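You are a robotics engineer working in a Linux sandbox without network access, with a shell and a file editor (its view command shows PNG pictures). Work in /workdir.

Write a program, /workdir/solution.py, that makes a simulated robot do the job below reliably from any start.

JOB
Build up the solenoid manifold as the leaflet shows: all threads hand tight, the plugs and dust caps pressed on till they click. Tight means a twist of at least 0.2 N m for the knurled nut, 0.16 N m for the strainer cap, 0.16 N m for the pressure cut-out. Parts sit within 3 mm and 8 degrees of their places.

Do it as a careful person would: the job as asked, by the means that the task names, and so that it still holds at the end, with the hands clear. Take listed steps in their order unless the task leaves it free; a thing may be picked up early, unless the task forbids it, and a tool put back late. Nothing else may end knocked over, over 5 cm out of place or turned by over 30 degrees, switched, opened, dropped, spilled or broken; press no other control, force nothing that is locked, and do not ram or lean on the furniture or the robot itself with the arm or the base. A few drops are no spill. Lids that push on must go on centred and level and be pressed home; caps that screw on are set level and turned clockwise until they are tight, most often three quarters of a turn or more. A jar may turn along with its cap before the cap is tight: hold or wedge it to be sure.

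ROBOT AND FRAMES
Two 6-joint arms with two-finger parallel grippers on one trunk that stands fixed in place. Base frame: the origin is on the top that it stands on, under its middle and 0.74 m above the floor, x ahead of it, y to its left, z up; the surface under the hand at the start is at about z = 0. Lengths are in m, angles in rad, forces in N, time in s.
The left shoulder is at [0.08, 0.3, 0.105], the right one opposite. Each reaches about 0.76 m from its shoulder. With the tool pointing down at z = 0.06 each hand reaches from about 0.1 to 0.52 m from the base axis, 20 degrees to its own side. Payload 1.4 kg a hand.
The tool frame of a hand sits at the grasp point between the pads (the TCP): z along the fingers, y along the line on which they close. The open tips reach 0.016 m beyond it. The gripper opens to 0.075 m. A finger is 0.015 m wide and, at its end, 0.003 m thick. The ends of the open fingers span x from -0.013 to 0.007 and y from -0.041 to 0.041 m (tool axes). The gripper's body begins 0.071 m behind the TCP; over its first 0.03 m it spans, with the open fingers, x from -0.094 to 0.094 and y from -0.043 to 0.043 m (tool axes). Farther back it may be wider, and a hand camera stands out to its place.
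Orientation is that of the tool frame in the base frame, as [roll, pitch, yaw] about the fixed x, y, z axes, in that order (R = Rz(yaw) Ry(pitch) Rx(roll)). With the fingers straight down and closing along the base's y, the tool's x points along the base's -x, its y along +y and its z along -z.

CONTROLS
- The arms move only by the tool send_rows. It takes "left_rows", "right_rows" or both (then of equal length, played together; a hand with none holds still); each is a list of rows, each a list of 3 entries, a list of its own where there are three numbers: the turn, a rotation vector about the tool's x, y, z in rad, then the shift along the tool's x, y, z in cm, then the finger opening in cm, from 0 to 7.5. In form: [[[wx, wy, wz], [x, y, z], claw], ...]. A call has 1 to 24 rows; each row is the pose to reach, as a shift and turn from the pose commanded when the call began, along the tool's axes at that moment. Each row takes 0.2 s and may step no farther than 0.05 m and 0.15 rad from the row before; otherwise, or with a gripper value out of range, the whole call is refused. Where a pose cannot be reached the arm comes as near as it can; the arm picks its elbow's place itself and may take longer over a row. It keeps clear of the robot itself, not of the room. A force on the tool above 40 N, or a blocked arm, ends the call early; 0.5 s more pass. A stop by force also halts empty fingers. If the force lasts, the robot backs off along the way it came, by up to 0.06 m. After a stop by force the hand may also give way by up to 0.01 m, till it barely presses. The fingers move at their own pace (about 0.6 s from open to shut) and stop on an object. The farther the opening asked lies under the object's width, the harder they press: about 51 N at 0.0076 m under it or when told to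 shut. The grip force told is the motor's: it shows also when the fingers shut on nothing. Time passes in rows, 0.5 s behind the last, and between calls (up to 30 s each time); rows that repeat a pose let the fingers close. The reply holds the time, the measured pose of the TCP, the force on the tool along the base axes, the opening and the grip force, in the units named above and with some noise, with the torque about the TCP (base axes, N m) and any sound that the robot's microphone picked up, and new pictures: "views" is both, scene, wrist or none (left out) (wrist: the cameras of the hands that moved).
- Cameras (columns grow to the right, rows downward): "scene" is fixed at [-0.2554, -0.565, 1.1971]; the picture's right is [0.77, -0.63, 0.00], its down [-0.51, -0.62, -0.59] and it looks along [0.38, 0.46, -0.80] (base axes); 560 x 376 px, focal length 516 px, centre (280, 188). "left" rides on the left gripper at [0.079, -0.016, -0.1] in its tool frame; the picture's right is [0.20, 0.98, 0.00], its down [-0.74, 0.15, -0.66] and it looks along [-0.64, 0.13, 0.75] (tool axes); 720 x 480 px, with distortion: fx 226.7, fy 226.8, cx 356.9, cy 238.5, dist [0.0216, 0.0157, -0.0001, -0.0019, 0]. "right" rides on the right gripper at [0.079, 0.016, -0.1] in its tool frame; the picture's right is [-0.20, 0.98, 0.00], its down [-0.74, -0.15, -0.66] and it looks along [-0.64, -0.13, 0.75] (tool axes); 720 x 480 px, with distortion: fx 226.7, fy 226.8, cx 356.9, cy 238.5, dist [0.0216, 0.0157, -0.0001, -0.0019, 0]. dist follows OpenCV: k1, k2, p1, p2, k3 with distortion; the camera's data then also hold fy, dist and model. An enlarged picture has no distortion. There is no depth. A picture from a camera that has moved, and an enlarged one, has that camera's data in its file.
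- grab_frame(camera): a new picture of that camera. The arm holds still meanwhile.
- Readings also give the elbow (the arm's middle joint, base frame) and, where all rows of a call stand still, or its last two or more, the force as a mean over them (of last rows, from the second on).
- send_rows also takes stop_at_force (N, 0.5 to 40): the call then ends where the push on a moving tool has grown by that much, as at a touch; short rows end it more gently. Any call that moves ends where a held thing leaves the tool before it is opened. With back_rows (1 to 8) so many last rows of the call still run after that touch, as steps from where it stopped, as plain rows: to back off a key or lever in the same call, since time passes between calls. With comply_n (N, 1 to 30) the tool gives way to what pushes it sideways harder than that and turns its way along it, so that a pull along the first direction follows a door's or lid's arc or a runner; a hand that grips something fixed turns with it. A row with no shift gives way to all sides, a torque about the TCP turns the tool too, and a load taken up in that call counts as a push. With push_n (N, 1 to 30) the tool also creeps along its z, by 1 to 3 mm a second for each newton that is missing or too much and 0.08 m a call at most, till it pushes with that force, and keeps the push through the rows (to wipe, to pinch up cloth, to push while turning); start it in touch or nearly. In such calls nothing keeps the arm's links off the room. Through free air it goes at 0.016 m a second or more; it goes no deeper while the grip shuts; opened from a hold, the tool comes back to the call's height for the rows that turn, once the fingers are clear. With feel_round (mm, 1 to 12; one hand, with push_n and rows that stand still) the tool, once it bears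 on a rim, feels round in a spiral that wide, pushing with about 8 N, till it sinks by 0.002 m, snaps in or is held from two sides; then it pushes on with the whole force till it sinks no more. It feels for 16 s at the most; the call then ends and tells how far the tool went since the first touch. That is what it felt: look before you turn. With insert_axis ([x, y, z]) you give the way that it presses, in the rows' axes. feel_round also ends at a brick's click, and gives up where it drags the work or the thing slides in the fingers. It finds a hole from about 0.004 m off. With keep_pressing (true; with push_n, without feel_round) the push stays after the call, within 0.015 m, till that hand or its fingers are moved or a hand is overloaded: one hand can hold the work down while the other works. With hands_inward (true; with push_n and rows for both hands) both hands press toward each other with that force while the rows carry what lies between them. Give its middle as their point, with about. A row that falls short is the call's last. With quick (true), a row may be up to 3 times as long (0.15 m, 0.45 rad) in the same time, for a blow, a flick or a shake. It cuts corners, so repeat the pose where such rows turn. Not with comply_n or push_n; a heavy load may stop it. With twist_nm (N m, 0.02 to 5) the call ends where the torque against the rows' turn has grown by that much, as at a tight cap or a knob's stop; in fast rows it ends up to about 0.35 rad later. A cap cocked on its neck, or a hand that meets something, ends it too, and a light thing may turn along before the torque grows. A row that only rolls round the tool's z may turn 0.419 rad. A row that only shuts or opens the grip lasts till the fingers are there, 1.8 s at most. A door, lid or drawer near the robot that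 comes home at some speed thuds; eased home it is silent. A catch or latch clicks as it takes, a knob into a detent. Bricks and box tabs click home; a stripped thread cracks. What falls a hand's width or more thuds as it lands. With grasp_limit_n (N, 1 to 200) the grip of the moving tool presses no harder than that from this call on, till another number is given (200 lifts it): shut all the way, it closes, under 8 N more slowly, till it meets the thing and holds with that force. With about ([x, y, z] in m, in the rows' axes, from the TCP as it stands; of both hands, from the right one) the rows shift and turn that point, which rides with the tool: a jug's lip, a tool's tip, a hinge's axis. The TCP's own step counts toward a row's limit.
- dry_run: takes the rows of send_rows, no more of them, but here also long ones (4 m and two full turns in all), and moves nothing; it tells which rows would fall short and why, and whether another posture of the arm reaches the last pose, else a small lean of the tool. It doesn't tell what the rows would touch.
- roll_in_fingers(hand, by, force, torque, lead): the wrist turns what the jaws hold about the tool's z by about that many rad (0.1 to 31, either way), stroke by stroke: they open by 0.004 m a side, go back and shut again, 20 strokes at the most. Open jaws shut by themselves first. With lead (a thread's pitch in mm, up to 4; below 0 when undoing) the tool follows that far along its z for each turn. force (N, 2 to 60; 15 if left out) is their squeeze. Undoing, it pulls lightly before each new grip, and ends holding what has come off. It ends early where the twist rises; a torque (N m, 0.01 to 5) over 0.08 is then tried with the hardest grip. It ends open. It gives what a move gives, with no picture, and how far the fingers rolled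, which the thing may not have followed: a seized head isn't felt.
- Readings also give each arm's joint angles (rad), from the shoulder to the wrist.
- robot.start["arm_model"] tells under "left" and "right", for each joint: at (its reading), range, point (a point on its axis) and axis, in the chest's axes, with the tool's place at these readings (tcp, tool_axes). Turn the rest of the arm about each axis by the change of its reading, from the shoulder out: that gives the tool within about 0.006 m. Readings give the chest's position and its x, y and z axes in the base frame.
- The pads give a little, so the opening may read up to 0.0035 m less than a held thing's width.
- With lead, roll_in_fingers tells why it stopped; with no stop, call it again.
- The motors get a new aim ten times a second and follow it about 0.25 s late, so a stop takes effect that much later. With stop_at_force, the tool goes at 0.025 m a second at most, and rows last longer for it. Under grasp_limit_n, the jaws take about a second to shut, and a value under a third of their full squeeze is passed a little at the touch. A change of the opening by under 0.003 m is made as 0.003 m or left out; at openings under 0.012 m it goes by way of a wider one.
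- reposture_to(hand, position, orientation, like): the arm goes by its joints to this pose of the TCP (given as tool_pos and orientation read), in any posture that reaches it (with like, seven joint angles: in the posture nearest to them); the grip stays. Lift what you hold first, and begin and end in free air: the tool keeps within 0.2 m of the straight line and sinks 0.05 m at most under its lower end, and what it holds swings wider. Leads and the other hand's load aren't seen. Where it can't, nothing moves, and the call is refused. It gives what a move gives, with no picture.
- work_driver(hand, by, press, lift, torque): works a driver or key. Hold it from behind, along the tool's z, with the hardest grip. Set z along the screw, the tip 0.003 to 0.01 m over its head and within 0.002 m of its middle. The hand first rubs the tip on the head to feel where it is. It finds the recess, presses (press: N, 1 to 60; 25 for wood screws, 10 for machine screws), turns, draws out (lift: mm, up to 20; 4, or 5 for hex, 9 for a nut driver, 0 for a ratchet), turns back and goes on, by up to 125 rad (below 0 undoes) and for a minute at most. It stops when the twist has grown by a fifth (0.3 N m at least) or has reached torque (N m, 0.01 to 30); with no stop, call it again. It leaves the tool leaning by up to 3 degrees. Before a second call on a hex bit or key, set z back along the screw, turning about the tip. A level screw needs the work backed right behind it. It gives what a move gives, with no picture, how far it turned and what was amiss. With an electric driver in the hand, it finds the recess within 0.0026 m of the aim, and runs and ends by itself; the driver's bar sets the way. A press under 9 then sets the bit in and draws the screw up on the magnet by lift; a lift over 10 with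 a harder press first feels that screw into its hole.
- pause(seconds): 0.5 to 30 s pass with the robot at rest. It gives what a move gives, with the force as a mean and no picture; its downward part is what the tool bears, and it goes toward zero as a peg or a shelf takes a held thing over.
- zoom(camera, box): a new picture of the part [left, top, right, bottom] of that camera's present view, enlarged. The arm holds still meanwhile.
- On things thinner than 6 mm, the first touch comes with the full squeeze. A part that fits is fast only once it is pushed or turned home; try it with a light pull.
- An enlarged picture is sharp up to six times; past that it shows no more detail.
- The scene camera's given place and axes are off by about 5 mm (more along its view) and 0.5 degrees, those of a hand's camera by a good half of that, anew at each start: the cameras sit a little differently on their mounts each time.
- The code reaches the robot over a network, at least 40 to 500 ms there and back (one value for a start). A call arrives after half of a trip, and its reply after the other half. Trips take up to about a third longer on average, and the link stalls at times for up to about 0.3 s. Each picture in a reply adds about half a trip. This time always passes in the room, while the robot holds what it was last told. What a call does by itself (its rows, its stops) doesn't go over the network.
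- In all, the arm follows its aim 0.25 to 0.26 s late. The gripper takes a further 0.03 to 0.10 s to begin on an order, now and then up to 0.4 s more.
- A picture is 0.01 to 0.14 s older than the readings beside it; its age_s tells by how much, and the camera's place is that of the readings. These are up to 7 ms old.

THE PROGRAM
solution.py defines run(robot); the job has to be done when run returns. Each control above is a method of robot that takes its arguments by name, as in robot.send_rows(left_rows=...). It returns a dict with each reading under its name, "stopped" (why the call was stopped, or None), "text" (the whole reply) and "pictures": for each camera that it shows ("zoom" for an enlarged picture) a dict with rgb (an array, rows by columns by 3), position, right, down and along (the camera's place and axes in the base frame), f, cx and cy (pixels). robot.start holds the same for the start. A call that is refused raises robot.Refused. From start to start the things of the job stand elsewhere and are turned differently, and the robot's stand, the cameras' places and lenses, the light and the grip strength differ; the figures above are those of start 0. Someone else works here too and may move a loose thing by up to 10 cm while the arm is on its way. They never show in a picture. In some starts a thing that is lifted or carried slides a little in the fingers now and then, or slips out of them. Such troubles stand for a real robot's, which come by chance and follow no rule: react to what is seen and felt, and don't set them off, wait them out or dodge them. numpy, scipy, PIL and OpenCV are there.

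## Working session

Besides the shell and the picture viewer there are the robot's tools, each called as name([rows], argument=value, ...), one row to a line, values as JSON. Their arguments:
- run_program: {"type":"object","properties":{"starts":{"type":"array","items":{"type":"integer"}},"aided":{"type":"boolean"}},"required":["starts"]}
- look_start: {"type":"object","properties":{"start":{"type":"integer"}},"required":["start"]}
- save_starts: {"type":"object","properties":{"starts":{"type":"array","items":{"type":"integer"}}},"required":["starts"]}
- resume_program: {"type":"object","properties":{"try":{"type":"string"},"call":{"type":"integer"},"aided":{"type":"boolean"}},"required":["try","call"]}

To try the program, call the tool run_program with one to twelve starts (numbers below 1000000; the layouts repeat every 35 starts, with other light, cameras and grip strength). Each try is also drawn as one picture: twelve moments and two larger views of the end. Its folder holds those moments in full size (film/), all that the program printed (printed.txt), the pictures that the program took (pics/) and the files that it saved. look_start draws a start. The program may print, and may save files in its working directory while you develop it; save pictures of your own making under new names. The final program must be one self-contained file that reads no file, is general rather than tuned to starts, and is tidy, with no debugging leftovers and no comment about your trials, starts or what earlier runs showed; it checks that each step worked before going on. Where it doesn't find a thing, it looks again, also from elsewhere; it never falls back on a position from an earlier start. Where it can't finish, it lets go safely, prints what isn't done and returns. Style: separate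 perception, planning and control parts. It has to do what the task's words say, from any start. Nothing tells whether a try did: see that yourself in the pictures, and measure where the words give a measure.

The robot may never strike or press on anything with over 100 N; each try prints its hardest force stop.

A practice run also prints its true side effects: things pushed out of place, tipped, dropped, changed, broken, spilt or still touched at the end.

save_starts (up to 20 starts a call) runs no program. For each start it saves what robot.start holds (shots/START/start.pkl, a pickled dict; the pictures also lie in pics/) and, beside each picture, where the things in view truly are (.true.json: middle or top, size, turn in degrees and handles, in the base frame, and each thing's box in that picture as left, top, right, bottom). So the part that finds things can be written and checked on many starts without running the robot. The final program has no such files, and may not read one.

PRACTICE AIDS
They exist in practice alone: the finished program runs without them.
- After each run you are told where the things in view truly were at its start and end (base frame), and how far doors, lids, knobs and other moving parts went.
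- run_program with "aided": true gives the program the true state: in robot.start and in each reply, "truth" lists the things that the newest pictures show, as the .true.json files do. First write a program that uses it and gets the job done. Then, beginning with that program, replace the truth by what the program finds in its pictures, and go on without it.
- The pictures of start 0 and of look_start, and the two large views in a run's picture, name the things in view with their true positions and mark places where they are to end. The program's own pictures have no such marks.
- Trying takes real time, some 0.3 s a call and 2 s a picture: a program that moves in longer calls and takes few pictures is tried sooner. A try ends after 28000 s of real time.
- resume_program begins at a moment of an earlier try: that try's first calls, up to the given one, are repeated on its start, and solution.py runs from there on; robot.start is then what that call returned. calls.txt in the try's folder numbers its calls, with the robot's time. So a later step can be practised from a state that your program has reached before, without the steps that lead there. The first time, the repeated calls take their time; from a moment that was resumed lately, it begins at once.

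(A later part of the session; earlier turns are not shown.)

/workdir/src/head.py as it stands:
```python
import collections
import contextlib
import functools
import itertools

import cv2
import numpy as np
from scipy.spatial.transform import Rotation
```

```bash
cd /workdir && cat build.sh && wc -l src/*.py dev/*.py
```

```text
#!/bin/bash
# usage: build.sh [dev files...]  -> solution.py
cd /workdir
python3 - "$@" <<'P'
import sys,glob
parts=[open(f).read().strip('\n') for f in ['src/head.py']+sorted(glob.glob('src/[a-z]_*.py'))+sys.argv[1:]]
open('solution.py','w').write('\n\n\n'.join(parts).replace('Rotation\n\n\n# ===','Rotation\n\n# ===')+'\n')
P
python3 -m py_compile solution.py && wc -l solution.py
   218 src/a_geometry.py
   210 src/b_models.py
    79 src/c_kinematics.py
   232 src/d_vision.py
   129 src/e_belief.py
   245 src/f_world.py
   102 src/g_finder.py
   246 src/h_planning.py
     9 src/head.py
   113 src/i_control.py
   156 src/j_job.py
    70 dev/ba.py
    48 dev/ba1.py
    16 dev/cmdfit.py
     3 dev/col0.py
   302 dev/collect_survey.py
    26 dev/colours.py
    41 dev/common0.py
    50 dev/common1.py
     7 dev/err0.py
    28 dev/exp1.py
   117 dev/exp2.py
    43 dev/kin0.py
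     6 dev/lib0.py
     6 dev/lib1.py
     5 dev/lib2.py
    56 dev/logging_layer.py
    27 dev/man0.py
    45 dev/man1.py
    27 dev/parts0.py
    18 dev/parts1.py
    18 dev/rl.py
    26 dev/sysid.py
    89 dev/vis0.py
  2813 total
```

```bash
cd /workdir && cat src/head.py src/a_geometry.py src/b_models.py
```

```text
import collections
import contextlib
import functools
import itertools

import cv2
import numpy as np
from scipy.spatial.transform import Rotation

# =====================================================================================================================
# Geometry: poses are 4 x 4 matrices, lengths are in metres unless a name or a docstring says otherwise
# =====================================================================================================================

MM = 1e-3
DEG = np.pi / 180
X, Y, Z = np.eye(3)


def rot(vector):
    return cv2.Rodrigues(np.asarray(vector, float))[0]


def rotvec(matrix):
    return Rotation.from_matrix(matrix[:3, :3]).as_rotvec()


def pose(position=(0, 0, 0), turn=(0, 0, 0)):
    """A pose from a position and a rotation, which is a vector or a matrix."""
    result = np.eye(4)
    result[:3, :3] = turn if np.ndim(turn) == 2 else rot(turn)
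    result[:3, 3] = position
    return result


def inv(frame):
    return pose(-frame[:3, :3].T @ frame[:3, 3], frame[:3, :3].T)


def apply(frame, points):
    return np.asarray(points, float) @ frame[:3, :3].T + frame[:3, 3]


def nudged(frame, step):
    """The frame shifted by step[:3] and turned about its own origin by step[3:], both in the outer axes."""
    return pose(frame[:3, 3] + step[:3], rot(step[3:]) @ frame[:3, :3])


def shifted(frame, shift):
    return pose(frame[:3, 3] + shift, frame[:3, :3])


def difference(to, start):
    """The step with which nudged() takes one frame to the other."""
    return np.r_[to[:3, 3] - start[:3, 3], rotvec(to[:3, :3] @ start[:3, :3].T)]


def unit(vectors):
    return vectors / (np.linalg.norm(vectors, axis=-1, keepdims=True) + 1e-12)


def wrap(angle):
    return (angle + np.pi) % (2 * np.pi) - np.pi


def heading(vector):
    return np.arctan2(vector[1], vector[0])


def turn_between(a, b):
    """The shortest rotation vector that takes direction a to direction b."""
    axis = np.cross(a, b)
    return unit(axis) * np.arctan2(np.linalg.norm(axis), np.dot(a, b))


class Solid:
    """A convex body lofted through rings of corners, with one colour class."""

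    def __init__(self, rings, colour, sharp=True):
        rings = np.asarray(rings, float)
        count, sides = rings.shape[:2]
        self.colour, self.sharp, self.rings = colour, sharp, rings
        self.corners = rings.reshape(-1, 3)
        self.middle = (self.corners.min(0) + self.corners.max(0)) / 2
        self.half, self.radius = np.ptp(self.corners, axis=0) / 2, np.linalg.norm(self.corners - self.middle, axis=1).max()
        ahead = np.roll(rings, -1, axis=1)
        walls = np.cross(ahead[1:] - rings[:-1], rings[1:] - ahead[:-1]).reshape(-1, 3)
        caps = [np.cross(ring, np.roll(ring, -1, axis=0)).sum(0) for ring in (rings[0], rings[-1])]
        spots = np.r_[(rings[:-1] + rings[1:] + ahead[:-1] + ahead[1:]).reshape(-1, 3) / 4, rings[[0, -1]].mean(1)]
        normals = unit(np.r_[walls, caps])
        self.normals = normals * np.sign(((spots - self.corners.mean(0)) * normals).sum(1))[:, None]
        self.offsets = (self.normals * spots).sum(1)
        index = np.arange(count * sides).reshape(count, sides)
        foot, top = np.full((1, sides), len(walls)), np.full((1, sides), len(walls) + 1)
        self.edges = np.r_[np.c_[index.ravel(), np.roll(index, -1, 1).ravel()],
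                           np.c_[index[:-1].ravel(), index[1:].ravel()]]
        self.faces = np.r_[np.c_[np.r_[foot, index[:-1]].ravel(), np.r_[index[:-1], top].ravel()],
                           np.c_[index[:-1].ravel(), np.roll(index[:-1], 1, 1).ravel()]]
        self.creases = (self.normals[self.faces[:, 0]] * self.normals[self.faces[:, 1]]).sum(1) < np.cos(28 * DEG)

    def moved(self, frame):
        return Solid(apply(frame, self.rings), self.colour, self.sharp)

    def outline(self, eye):
        """The edges that can show from a viewpoint: creases with a face toward it, and the silhouette."""
        facing = (self.normals @ eye > self.offsets)[self.faces]
        return np.flatnonzero((facing[:, 0] != facing[:, 1]) | (self.creases & facing.any(1)))

    def hit(self, eye, rays):
        """Which unit rays from the eye meet the body, how far off, and on which face."""
        toward = self.middle - eye
        along = rays @ toward
        near = np.flatnonzero((along > 0) & (toward @ toward - along ** 2 < self.radius ** 2))
        rate = rays[near] @ self.normals.T
        reach = (self.offsets - 1e-5 - self.normals @ eye) / np.where(np.abs(rate) < 1e-9, 1e-9, rate)
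        entries = np.where(rate < 0, reach, -np.inf)
        entry = entries.max(1, initial=-np.inf)
        met = (entry > 0) & (entry < np.where(rate > 0, reach, np.inf).min(1, initial=np.inf))
        return near[met], entry[met], entries[met].argmax(1)

    def distance(self, points):
        """A close lower bound of the points' distance from the body; below zero inside it."""
        return (points @ self.normals.T - self.offsets).max(1)


def placed(rings, at, axis):
    """Rings given in millimetres about the z axis, turned onto another axis and put at a place."""
    return (np.asarray(rings, float) @ rot(turn_between(Z, axis)).T + at) * MM


def lathe(profile, colour, at=(0, 0, 0), axis=Z, sides=32, phase=0.0, sharp=True):
    """A turned or, with few sides, a faceted body from (radius, height) pairs in millimetres."""
    angles = phase + 2 * np.pi * np.arange(sides) / sides
    grow = 1 / np.cos(np.pi / sides) if sides <= 8 else 2 / (1 + np.cos(np.pi / sides))
    return Solid(placed([np.c_[r * grow * np.cos(angles), r * grow * np.sin(angles), np.full(sides, z)]
                         for r, z in profile], at, axis), colour, sharp)


def rod(radius, low, high, colour, **place):
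    return lathe([(radius, low), (radius, high)], colour, **place)


def block(xs, ys, zs, colour, bevel=0.0, at=(0, 0, 0), sharp=True):
    """A box between limits in millimetres, with its edges bevelled if asked."""
    def ring(z, inset, cut):
        (x0, x1), (y0, y1) = (xs[0] + inset, xs[1] - inset), (ys[0] + inset, ys[1] - inset)
        if not bevel:
            return [(x0, y0, z), (x1, y0, z), (x1, y1, z), (x0, y1, z)]
        return [(x0 + cut, y0, z), (x1 - cut, y0, z), (x1, y0 + cut, z), (x1, y1 - cut, z),
                (x1 - cut, y1, z), (x0 + cut, y1, z), (x0, y1 - cut, z), (x0, y0 + cut, z)]

    levels = [(zs[0], 0, 0), (zs[1], 0, 0)]
    if bevel:
        levels = [(zs[0], bevel, 0.01), (zs[0] + bevel, 0, bevel), (zs[1] - bevel, 0, bevel), (zs[1], bevel, 0.01)]
    return Solid(placed([ring(*level) for level in levels], at, Z), colour, sharp)


def tube(inner, outer, low, high, colour, sides=20):
    """A hollow cylinder as a list of convex staves."""
    staves = []
    for k in range(sides):
        a, b = (np.array([np.cos(t), np.sin(t)]) * 2 / (1 + np.cos(np.pi / sides))
                for t in 2 * np.pi * np.array([k - 0.01, k + 1.01]) / sides)
        staves.append(Solid(np.array([[(*p, z) for p in (inner * a, outer * a, outer * b, inner * b)]
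                                      for z in (low, high)]) * MM, colour))
    return staves


class Shape:
    """Solids that belong together."""

    def __init__(self, solids):
        self.solids = solids
        self.corners = np.concatenate([solid.corners for solid in solids])
        self.middle = (self.corners.min(0) + self.corners.max(0)) / 2
        self.half, self.radius = np.ptp(self.corners, axis=0) / 2, np.linalg.norm(self.corners - self.middle, axis=1).max()


def box_distance(thing, points):
    """The points' distance from the bounding box of a solid or a shape."""
    beyond = np.abs(points - thing.middle) - thing.half
    outside = np.maximum(beyond, 0)
    return np.sqrt(np.einsum("ij,ij->i", outside, outside)) + np.minimum(beyond.max(1), 0)


class Body:
    """A shape at a pose."""

    def __init__(self, shape, frame):
        self.shape, self.frame = shape, frame

    @property
    def middle(self):
        return apply(self.frame, self.shape.middle)


def clearances(bodies, centres, radii, most):
    """How far each sphere is from the nearest of the bodies, up to a most."""
    result = np.full(len(centres), float(most))
    low, high = (centres - radii[:, None]).min(0, initial=9), (centres + radii[:, None]).max(0, initial=-9)
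    for body in bodies:
        if np.linalg.norm(body.middle - np.clip(body.middle, low, high)) > body.shape.radius + most:
            continue
        local = apply(inv(body.frame), centres)
        near = np.flatnonzero(box_distance(body.shape, local) - radii < result)
        local, sizes = local[near], radii[near]
        for solid in body.shape.solids if len(near) else ():
            rough = box_distance(solid, local) - sizes
            close = np.flatnonzero(rough < result[near])
            exact = np.maximum(rough[close], solid.distance(local[close]) - sizes[close])
            result[near[close]] = np.minimum(result[near[close]], exact)
    return result


def carrying(offset):
    """Takes a step of a frame to the step of a point that rides with it at an offset."""
    return np.block([[np.eye(3), np.cross(offset, np.eye(3))], [np.zeros((3, 3)), np.eye(3)]])


def turning(frame):
    """Takes a step from a frame's axes to the outer ones."""
    return np.kron(np.eye(2), frame[:3, :3])


def spread_of(shifts, turns, frame=np.eye(4), about=np.zeros(3)):
    """The covariance of a pose from deviations along a frame's axes; it turns about a point off its origin."""
    carry = carrying(-about) @ turning(frame)
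    return carry @ np.diag(np.r_[np.broadcast_to(shifts, 3), np.broadcast_to(turns, 3)] ** 2) @ carry.T
# =====================================================================================================================
# Models: the parts, the fixtures and the robot, with sizes in millimetres
# =====================================================================================================================

WOOD, DARK, LIGHT, STEEL, BRASS, COPPER, RED, GREEN, BLUE, ANY = range(10)

# Share, mean and spread of (log red/green, log blue/green, log brightness), relative to the bench's wood.
COLOUR_MODES = {
    WOOD: [(1, (0, 0, -0.05), (0.04, 0.06, 0.25))],
    DARK: [(1, (-0.18, 0.33, -1.0), (0.1, 0.12, 0.35))],
    LIGHT: [(1, (-0.22, 0.35, 0.2), (0.06, 0.1, 0.3))],
    STEEL: [(1, (-0.08, 0.15, -0.3), (0.1, 0.18, 0.4))],
    BRASS: [(1, (0.08, -0.7, -0.4), (0.15, 0.3, 0.45))],
    COPPER: [(1, (0.45, -0.2, -0.3), (0.2, 0.2, 0.4))],
    RED: [(1, (1.0, 0.35, -0.6), (0.25, 0.12, 0.4))],
    GREEN: [(1, (-1, 0, -0.7), (0.3, 0.15, 0.5))],
    BLUE: [(1, (-0.7, 1.0, -0.4), (0.2, 0.2, 0.5))],
}

TOOL_DOWN = np.diag([-1.0, 1.0, -1.0])
TIP = 16 * MM
WIDEST = 75 * MM

Grip = collections.namedtuple("Grip", "width height depth spins aside", defaults=[(0,), 0])
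Grasp = collections.namedtuple("Grasp", "frame width cost")


class Kind:
    """A kind of part, standing on its origin: its looks, its hull, the sides it can rest on and its grasps.

    A grip closes across the part's upright axis at a height, with the finger tips a depth beyond that point."""

    def __init__(self, name, solids, hull, ups, grips, squeeze, turned=True, reversible=False):
        self.name, self.shape, self.hull, self.squeeze = name, Shape(solids), Shape(hull), squeeze
        self.turned, self.reversible = turned, reversible
        self.height = self.hull.corners[:, 2].max()
        self.colour = max(solids, key=lambda solid: solid.half.prod()).colour
        turns = [rot(np.pi * X if up[2] < 0 else turn_between(up, Z)) for up in ups]
        self.rests = [pose(-(self.hull.corners @ turn[2]).min() * Z - (turn @ self.hull.middle) * (1, 1, 0), turn)
                      for turn in turns]
        pitches = sorted({*range(-180, 180, 15), *(side * p for side in (-1, 1) for p in (7, 38, 52, 128, 142))})
        self.grasps = [Grasp(pose(np.array([0, grip.aside, grip.height]) * MM, spin * DEG * Z)
                             @ pose(turn=rot(pitch * DEG * Y) @ TOOL_DOWN) @ pose((grip.depth * MM - TIP) * Z), grip.width * MM, 0.3 * rank)
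                       for rank, grip in enumerate(grips) for spin in grip.spins for pitch in pitches]
        # The turns about its axis that leave the part as it is.
        self.spins = np.array([pose(turn=spin * DEG * Z) for spin in range(0, 360, 15 if turned else 360)])


def coil_solids(colour):
    walls = [((-13.3, -11), (-10.3, 10.3)), ((11, 13.3), (-10.3, 10.3)), ((-13.3, 13.3), (8.1, 10.3)),
             ((-13.3, 13.3), (-10.3, -8.1))]
    return [block((-19, 19), (-19, 19), (0, 40), colour), rod(12.6, 39, 40.05, LIGHT), rod(7.1, 39, 40.1, ANY),
            block((-14.3, 14.3), (-19.05, 0), (25.5, 36), LIGHT), block((-13.4, 13.4), (-52, -19), (0.4, 10.4), colour),
            *[block(xs, ys, (10.4, 20.8), DARK, at=(0, -39, 0)) for xs, ys in walls]]


def coil_kind(name, colour):
    hull = [block((-19, 19), (-19, 19), (0, 40), ANY), block((-13.4, 13.4), (-52, -19), (0.4, 20.8), ANY)]
    return Kind(name, coil_solids(colour), hull, [Z, X, -X, -Y, -Z],
                [Grip(38, 19, 7, (90, 270)), Grip(38, 31, 6, (0, 180))], 30, turned=False)


def dust_cap_kind(name, colour):
    return Kind(name, [lathe([(10.8, 0), (10.8, 13.9), (9.9, 16)], colour)], [rod(10.8, 0, 16, ANY, sides=12)],
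                [Z, X, -Z], [Grip(21.6, 9, 5)], 35)


RING = Kind("seal ring", tube(7.3, 11.6, 0, 7.5, DARK), [rod(11.6, 0, 7.5, ANY, sides=12)], [Z, X],
            [Grip(23, 4, 2.5)], 5, reversible=True)
NUT = Kind("knurled nut", [lathe([(12.3, 0), (13.6, 2), (13.6, 14.5), (12.6, 16)], BRASS), rod(6, -0.05, 16.05, ANY)],
           [rod(13.5, 0, 16, ANY, sides=12)], [Z, X], [Grip(27, 9, 5)], 25, reversible=True)
STRAINER_CAP = Kind("strainer cap", [lathe([(17.75, 0), (17.75, 24.7), (15.9, 27)], BRASS), rod(13, -0.05, 1, ANY)],
                    [rod(17.75, 0, 27, ANY, sides=12)], [Z, X, -Z], [Grip(35.5, 17, 7)], 25)
STRAINER = Kind("mesh strainer", [rod(9.85, 0, 41.9, STEEL), rod(10, 41.9, 48, STEEL), rod(10, 48, 48.02, LIGHT),
                                  rod(7.6, 47, 48.05, DARK)],
                [rod(10, 0, 48, ANY, sides=12)], [Z, X], [Grip(20, 39, 6), Grip(20, 30, 5)], 10)
CUT_OUT = Kind("pressure cut-out",
               [rod(8.6, 0, 10.3, BRASS, sharp=False), lathe([(10.8, 10.3), (13.2, 11.9), (13.2, 18.6)], STEEL),
                rod(13.5, 18.6, 22.5, RED), lathe([(14, 22.5), (14, 43.5), (12.2, 45)], LIGHT), rod(7.7, 45, 46, DARK)],
               [rod(9, 0, 10.3, ANY, sides=12), rod(13.2, 10.3, 46, ANY, sides=12)], [X, Z, -Z],
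               [Grip(26.5, 32, 6)], 25)
PLUG = Kind("coil plug",
            [block((-9.3, 9.3), (-6.85, 6.85), (0, 9.3), DARK), block((-12.5, 12.5), (-12.5, 12.5), (9.3, 36), LIGHT, 2.5),
             rod(7.4, 12.5, 18.5, LIGHT, at=(0, 0, 22.9), axis=-Y, sides=6),
             lathe([(6.75, 18.5), (6.75, 25.2), (5.8, 25.9)], DARK, at=(0, 0, 22.9), axis=-Y)],
            [block((-9.3, 9.3), (-6.85, 6.85), (0, 9.3), ANY), block((-12.5, 12.5), (-12.5, 12.5), (9.3, 36), ANY),
             rod(7.4, 12.5, 25.9, ANY, at=(0, 0, 22.9), axis=-Y, sides=8)], [X, -X, Z, -Y, -Z],
            [Grip(25, 25, 6, (90, 270)), Grip(38.4, 22.9, 6, (0, 180), -6.7)], 30, turned=False)
RED_CAP, BLUE_CAP = dust_cap_kind("red dust cap", RED), dust_cap_kind("blue dust cap", BLUE)
BLUE_COIL, GREEN_COIL = coil_kind("blue coil", BLUE), coil_kind("green coil", GREEN)
RED_COIL = coil_kind("red coil", RED)

POSTS = (-72, 0, 72)
HOUSING, NIPPLE, STUB = -148, 148, 61.9


def manifold_solids():
    """The manifold about the bench under its middle post; x runs from the housing to the nipple, y to the back."""
    solids = [block((-184, 184), (-29.1, 84.1), (0, 8), DARK), rod(7, HOUSING, NIPPLE, COPPER, at=(0, 0, 28.6), axis=X),
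              block((-45.3, 45.3), (-24.9, -12.3), (8, 8.1), LIGHT)]
    for x in POSTS:
        at, branch = (x, 0, 0), (x, 0, 28.6)
        solids += [block((-17, 17), (-16, 16), (15.5, 40), BRASS, 3, at=at),
                   rod(13.7, 40, 48.1, BRASS, at=at, sides=6, phase=np.pi / 6), rod(7, 48.1, 94.3, STEEL, at=at),
                   lathe([(5.8, 94.3), (5.8, 103), (5.2, 105.4)], STEEL, at=at),
                   block((-13.25, 13.25), (19.8, 22.7), (35.4, 71.2), STEEL, at=at),
                   rod(5.75, 0, 65.75, COPPER, at=branch, axis=Y), rod(6.7, 65.75, 77.2, BRASS, at=branch, axis=Y)]
    housing, nipple = (HOUSING, 0, 0), (NIPPLE, 0, 0)
    solids += [rod(14.55, 8, 72.7, BRASS, at=housing), rod(12.8, 72.7, 85.7, BRASS, at=housing),
               rod(10.7, 84.7, 85.75, ANY, at=housing), rod(11.2, 17.3, 44, BRASS, at=nipple, sides=6),
               rod(4, 44, 56.7, COPPER, at=nipple), rod(7.1, 56.7, 62.7, BRASS, at=nipple, sides=6),
               lathe([(5.4, 62.7), (5.4, 71.3), (3.6, 73.7)], BRASS, at=nipple)]
    for x, side, colour in ((HOUSING, -1, RED), (NIPPLE, 1, BLUE)):
        solids += [rod(7.4, 0, STUB - 8, COPPER, at=(x, 0, 28.6), axis=Y), rod(7.4, 36.6, 65.1, COPPER, at=(x, STUB, 0)),
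                   rod(6.5, 64.1, 65.15, ANY, at=(x, STUB, 0)),
                   rod(7.4, -8, 8, COPPER, at=(x, STUB - 5, 33.6), axis=unit(Y + Z), sharp=False),
                   block((x - 14.2, x + 14.2), (47.1, 77), (8, 8.1), colour),
                   block((-7.4, 7.4), (-14.2, 14.2), (8, 34.5), COPPER, at=(110 * side, 0, 0)),
                   *[rod(4.7, 8, 13, STEEL, at=(110 * side, y, 0), sides=6) for y in (-17.1, 70.4)]]
    return solids


MANIFOLD = Shape(manifold_solids())

# What stands at a fixed place beside the manifold: the plug holder, the cans, the rail, and the floor round the bench.
HOLDER = Shape([block((-95, 95), (-22, 22), (0, 13), WOOD, at=(319, -26, 0)),
                *[block((-14.5, 14.5), (-13, 13), (13, 21), WOOD, at=(319 + x, -26, 0)) for x in (-64, 0, 64)]])
BACKGROUND = Shape([rod(50, 0, 260, ANY, at=(-505, 323, 0), sides=8), rod(50, 0, 260, ANY, at=(-610, 332, 0), sides=8),
                    block((-1500, 1500), (385, 1500), (0, 60), ANY), block((-1500, 1500), (440, 1500), (0, 300), ANY)])
FLOOR = Shape([block((-2500, -680), (-1500, 400), (-1, 0), ANY), block((680, 2500), (-1500, 400), (-1, 0), ANY),
               block((-700, 700), (-1500, -395), (-1, 0), ANY)])


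def leaflet_shape(half_width, ahead):
    """The leaning board about the middle of its lower edge, and the foot behind it."""
    board = [block((-half_width, half_width), (-ahead, 2), (0, 299 + ahead), LIGHT),
             block((-200, 200), (-0.1, 0), (10, 287), ANY, sharp=False)]
    return Shape([*[solid.moved(pose(4 * MM * Z, -30.5 * DEG * X)) for solid in board],
                  block((-half_width, half_width), (3, 190), (0, 2), ANY, sharp=False)])


LEAFLET, LEAFLET_HULL, LEAFLET_ROOM = leaflet_shape(211, 0), leaflet_shape(217, 4), leaflet_shape(320, 30)
LEAFLET_PLACE = pose((0.03, 0.183, 0))


def capsule(start, end, radius):
    """A solid round a line between two points."""
    start, line = np.array(start, float), np.subtract(end, start)
    length = np.linalg.norm(line)
    return lathe([(0.6 * radius, -radius), (radius, -0.4 * radius), (radius, length + 0.4 * radius),
                  (0.6 * radius, length + radius)], ANY, at=start, axis=line / length, sides=10)


def beads(start, end, radius):
    """Spheres (x, y, z, radius in metres) along a line between two points."""
    count = 2 + int(np.linalg.norm(np.subtract(end, start)) / max(1.1 * radius, 5))
    return np.c_[np.linspace(start, end, count), np.full(count, radius)] * MM


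MAST = Shape([rod(57, 0, 45, ANY, sides=12), capsule((0, 0, 40), (0, 0, 65), 41), capsule((-2, 0, 77), (-158, 0, 535), 24),
              capsule((-158, 0, 535), (-157, 0, 675), 30), capsule((-122, -38, 665), (-122, 38, 665), 38)])
PEDESTAL = Shape([rod(47, 0, 130, ANY, sides=12)])
FOOT_PLATE = Shape([block((-42, 42), (-104, 104), (0, 2), ANY)])

# Capsules on each moving link, in the upright posture and about the turntable's axis.
LIMBS = {1: [((20, 0, 105), (20, 0, 369), 40), ((20, -12, 369), (20, 12, 369), 46)],
         2: [((20, 0, 369), (-40, 0, 420), 46), ((-40, 0, 420), (-40, 0, 614), 38)],
         3: [((-40, -12, 614), (-40, 12, 614), 38), ((-60, 0, 630), (-95, 0, 688), 36)],
         4: [((-40, 0, 680), (-40, 0, 740), 33)]}
LIMB_SHAPES = {link: Shape([capsule(*limb) for limb in limbs]) for link, limbs in LIMBS.items()}
LIMB_BEADS = {link: np.concatenate([beads(*limb) for limb in limbs]) for link, limbs in LIMBS.items()}
LIMB_BEADS[1] = LIMB_BEADS[1][LIMB_BEADS[1][:, 2] > 0.2]

# A finger in the tool's frame, level by level: z, its back's x, and its inner and outer y beyond half the opening.
FINGER = [(15.8, -4.4, 0, 2.7), (2.6, -15.9, 0, 5.3), (-10.3, -26.9, 0.7, 7.2), (-35.6, -51, 2.4, 17.9),
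          (-52.4, -75, 4.1, 25.7)]
FINGER_FRONT = 6.3
PALM = Shape([block((-100, 8), (-66, 66), (-90, -50), ANY)])
HAND = Shape([*PALM.solids, capsule((-44, 0, -100), (-44, 0, -130), 32), block((0, 97), (-30, 30), (-126, -95), ANY)])


@functools.lru_cache(64)
def finger_shape(gap):
    """Both fingers at an opening in millimetres."""
    solids = []
    for side in (-1, 1):
        rings = np.array([[(x, side * (gap / 2 + y), z) for x, y in
                           ((FINGER_FRONT, inner), (FINGER_FRONT, outer), (back, outer), (back, inner))]
                          for z, back, inner, outer in FINGER]) * MM
        solids += [Solid(rings[k:k + 2], DARK) for k in range(len(rings) - 1)]
    return Shape(solids)


@functools.lru_cache(64)
def hand_beads(gap, camera_y):
    """Spheres that fill the gripper and its camera in the tool's frame, at an opening in millimetres."""
    levels = np.array(FINGER[::-1])
    spheres = []
    for z in (14.4, 10.5, 6, 1, -5, -12, -20, -29, -39, -50):
        back, inner, outer = (np.interp(z, levels[:, 0], levels[:, k]) for k in (1, 2, 3))
        radius, back = (outer - inner) / 2, back - 2.5
        for y in (gap / 2 + inner + radius) * np.array([-1, 1]):
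            spheres.append(beads((FINGER_FRONT + 1 - radius, y, z), (back + radius, y, z), radius))
    spheres += [beads((-85, y, -76), (-8, y, -76), 16) for y in (-28, 0, 28)]
    spheres += [beads((-92, -36, z), (-92, 36, z), 8) for z in (-62, -100)]
    spheres += [beads((-44, 0, -95), (-44, 0, -125), 31), beads((-10, camera_y, -100), (70, camera_y, -112), 9),
                beads((83, camera_y, -108), (85, camera_y, -114), 18)]
    spheres = np.concatenate(spheres)
    spheres[:, 3] += 0.012 * np.linalg.norm(spheres[:, :3] - TIP * Z, axis=1) * (spheres[:, 2] < 0)
    return spheres
```

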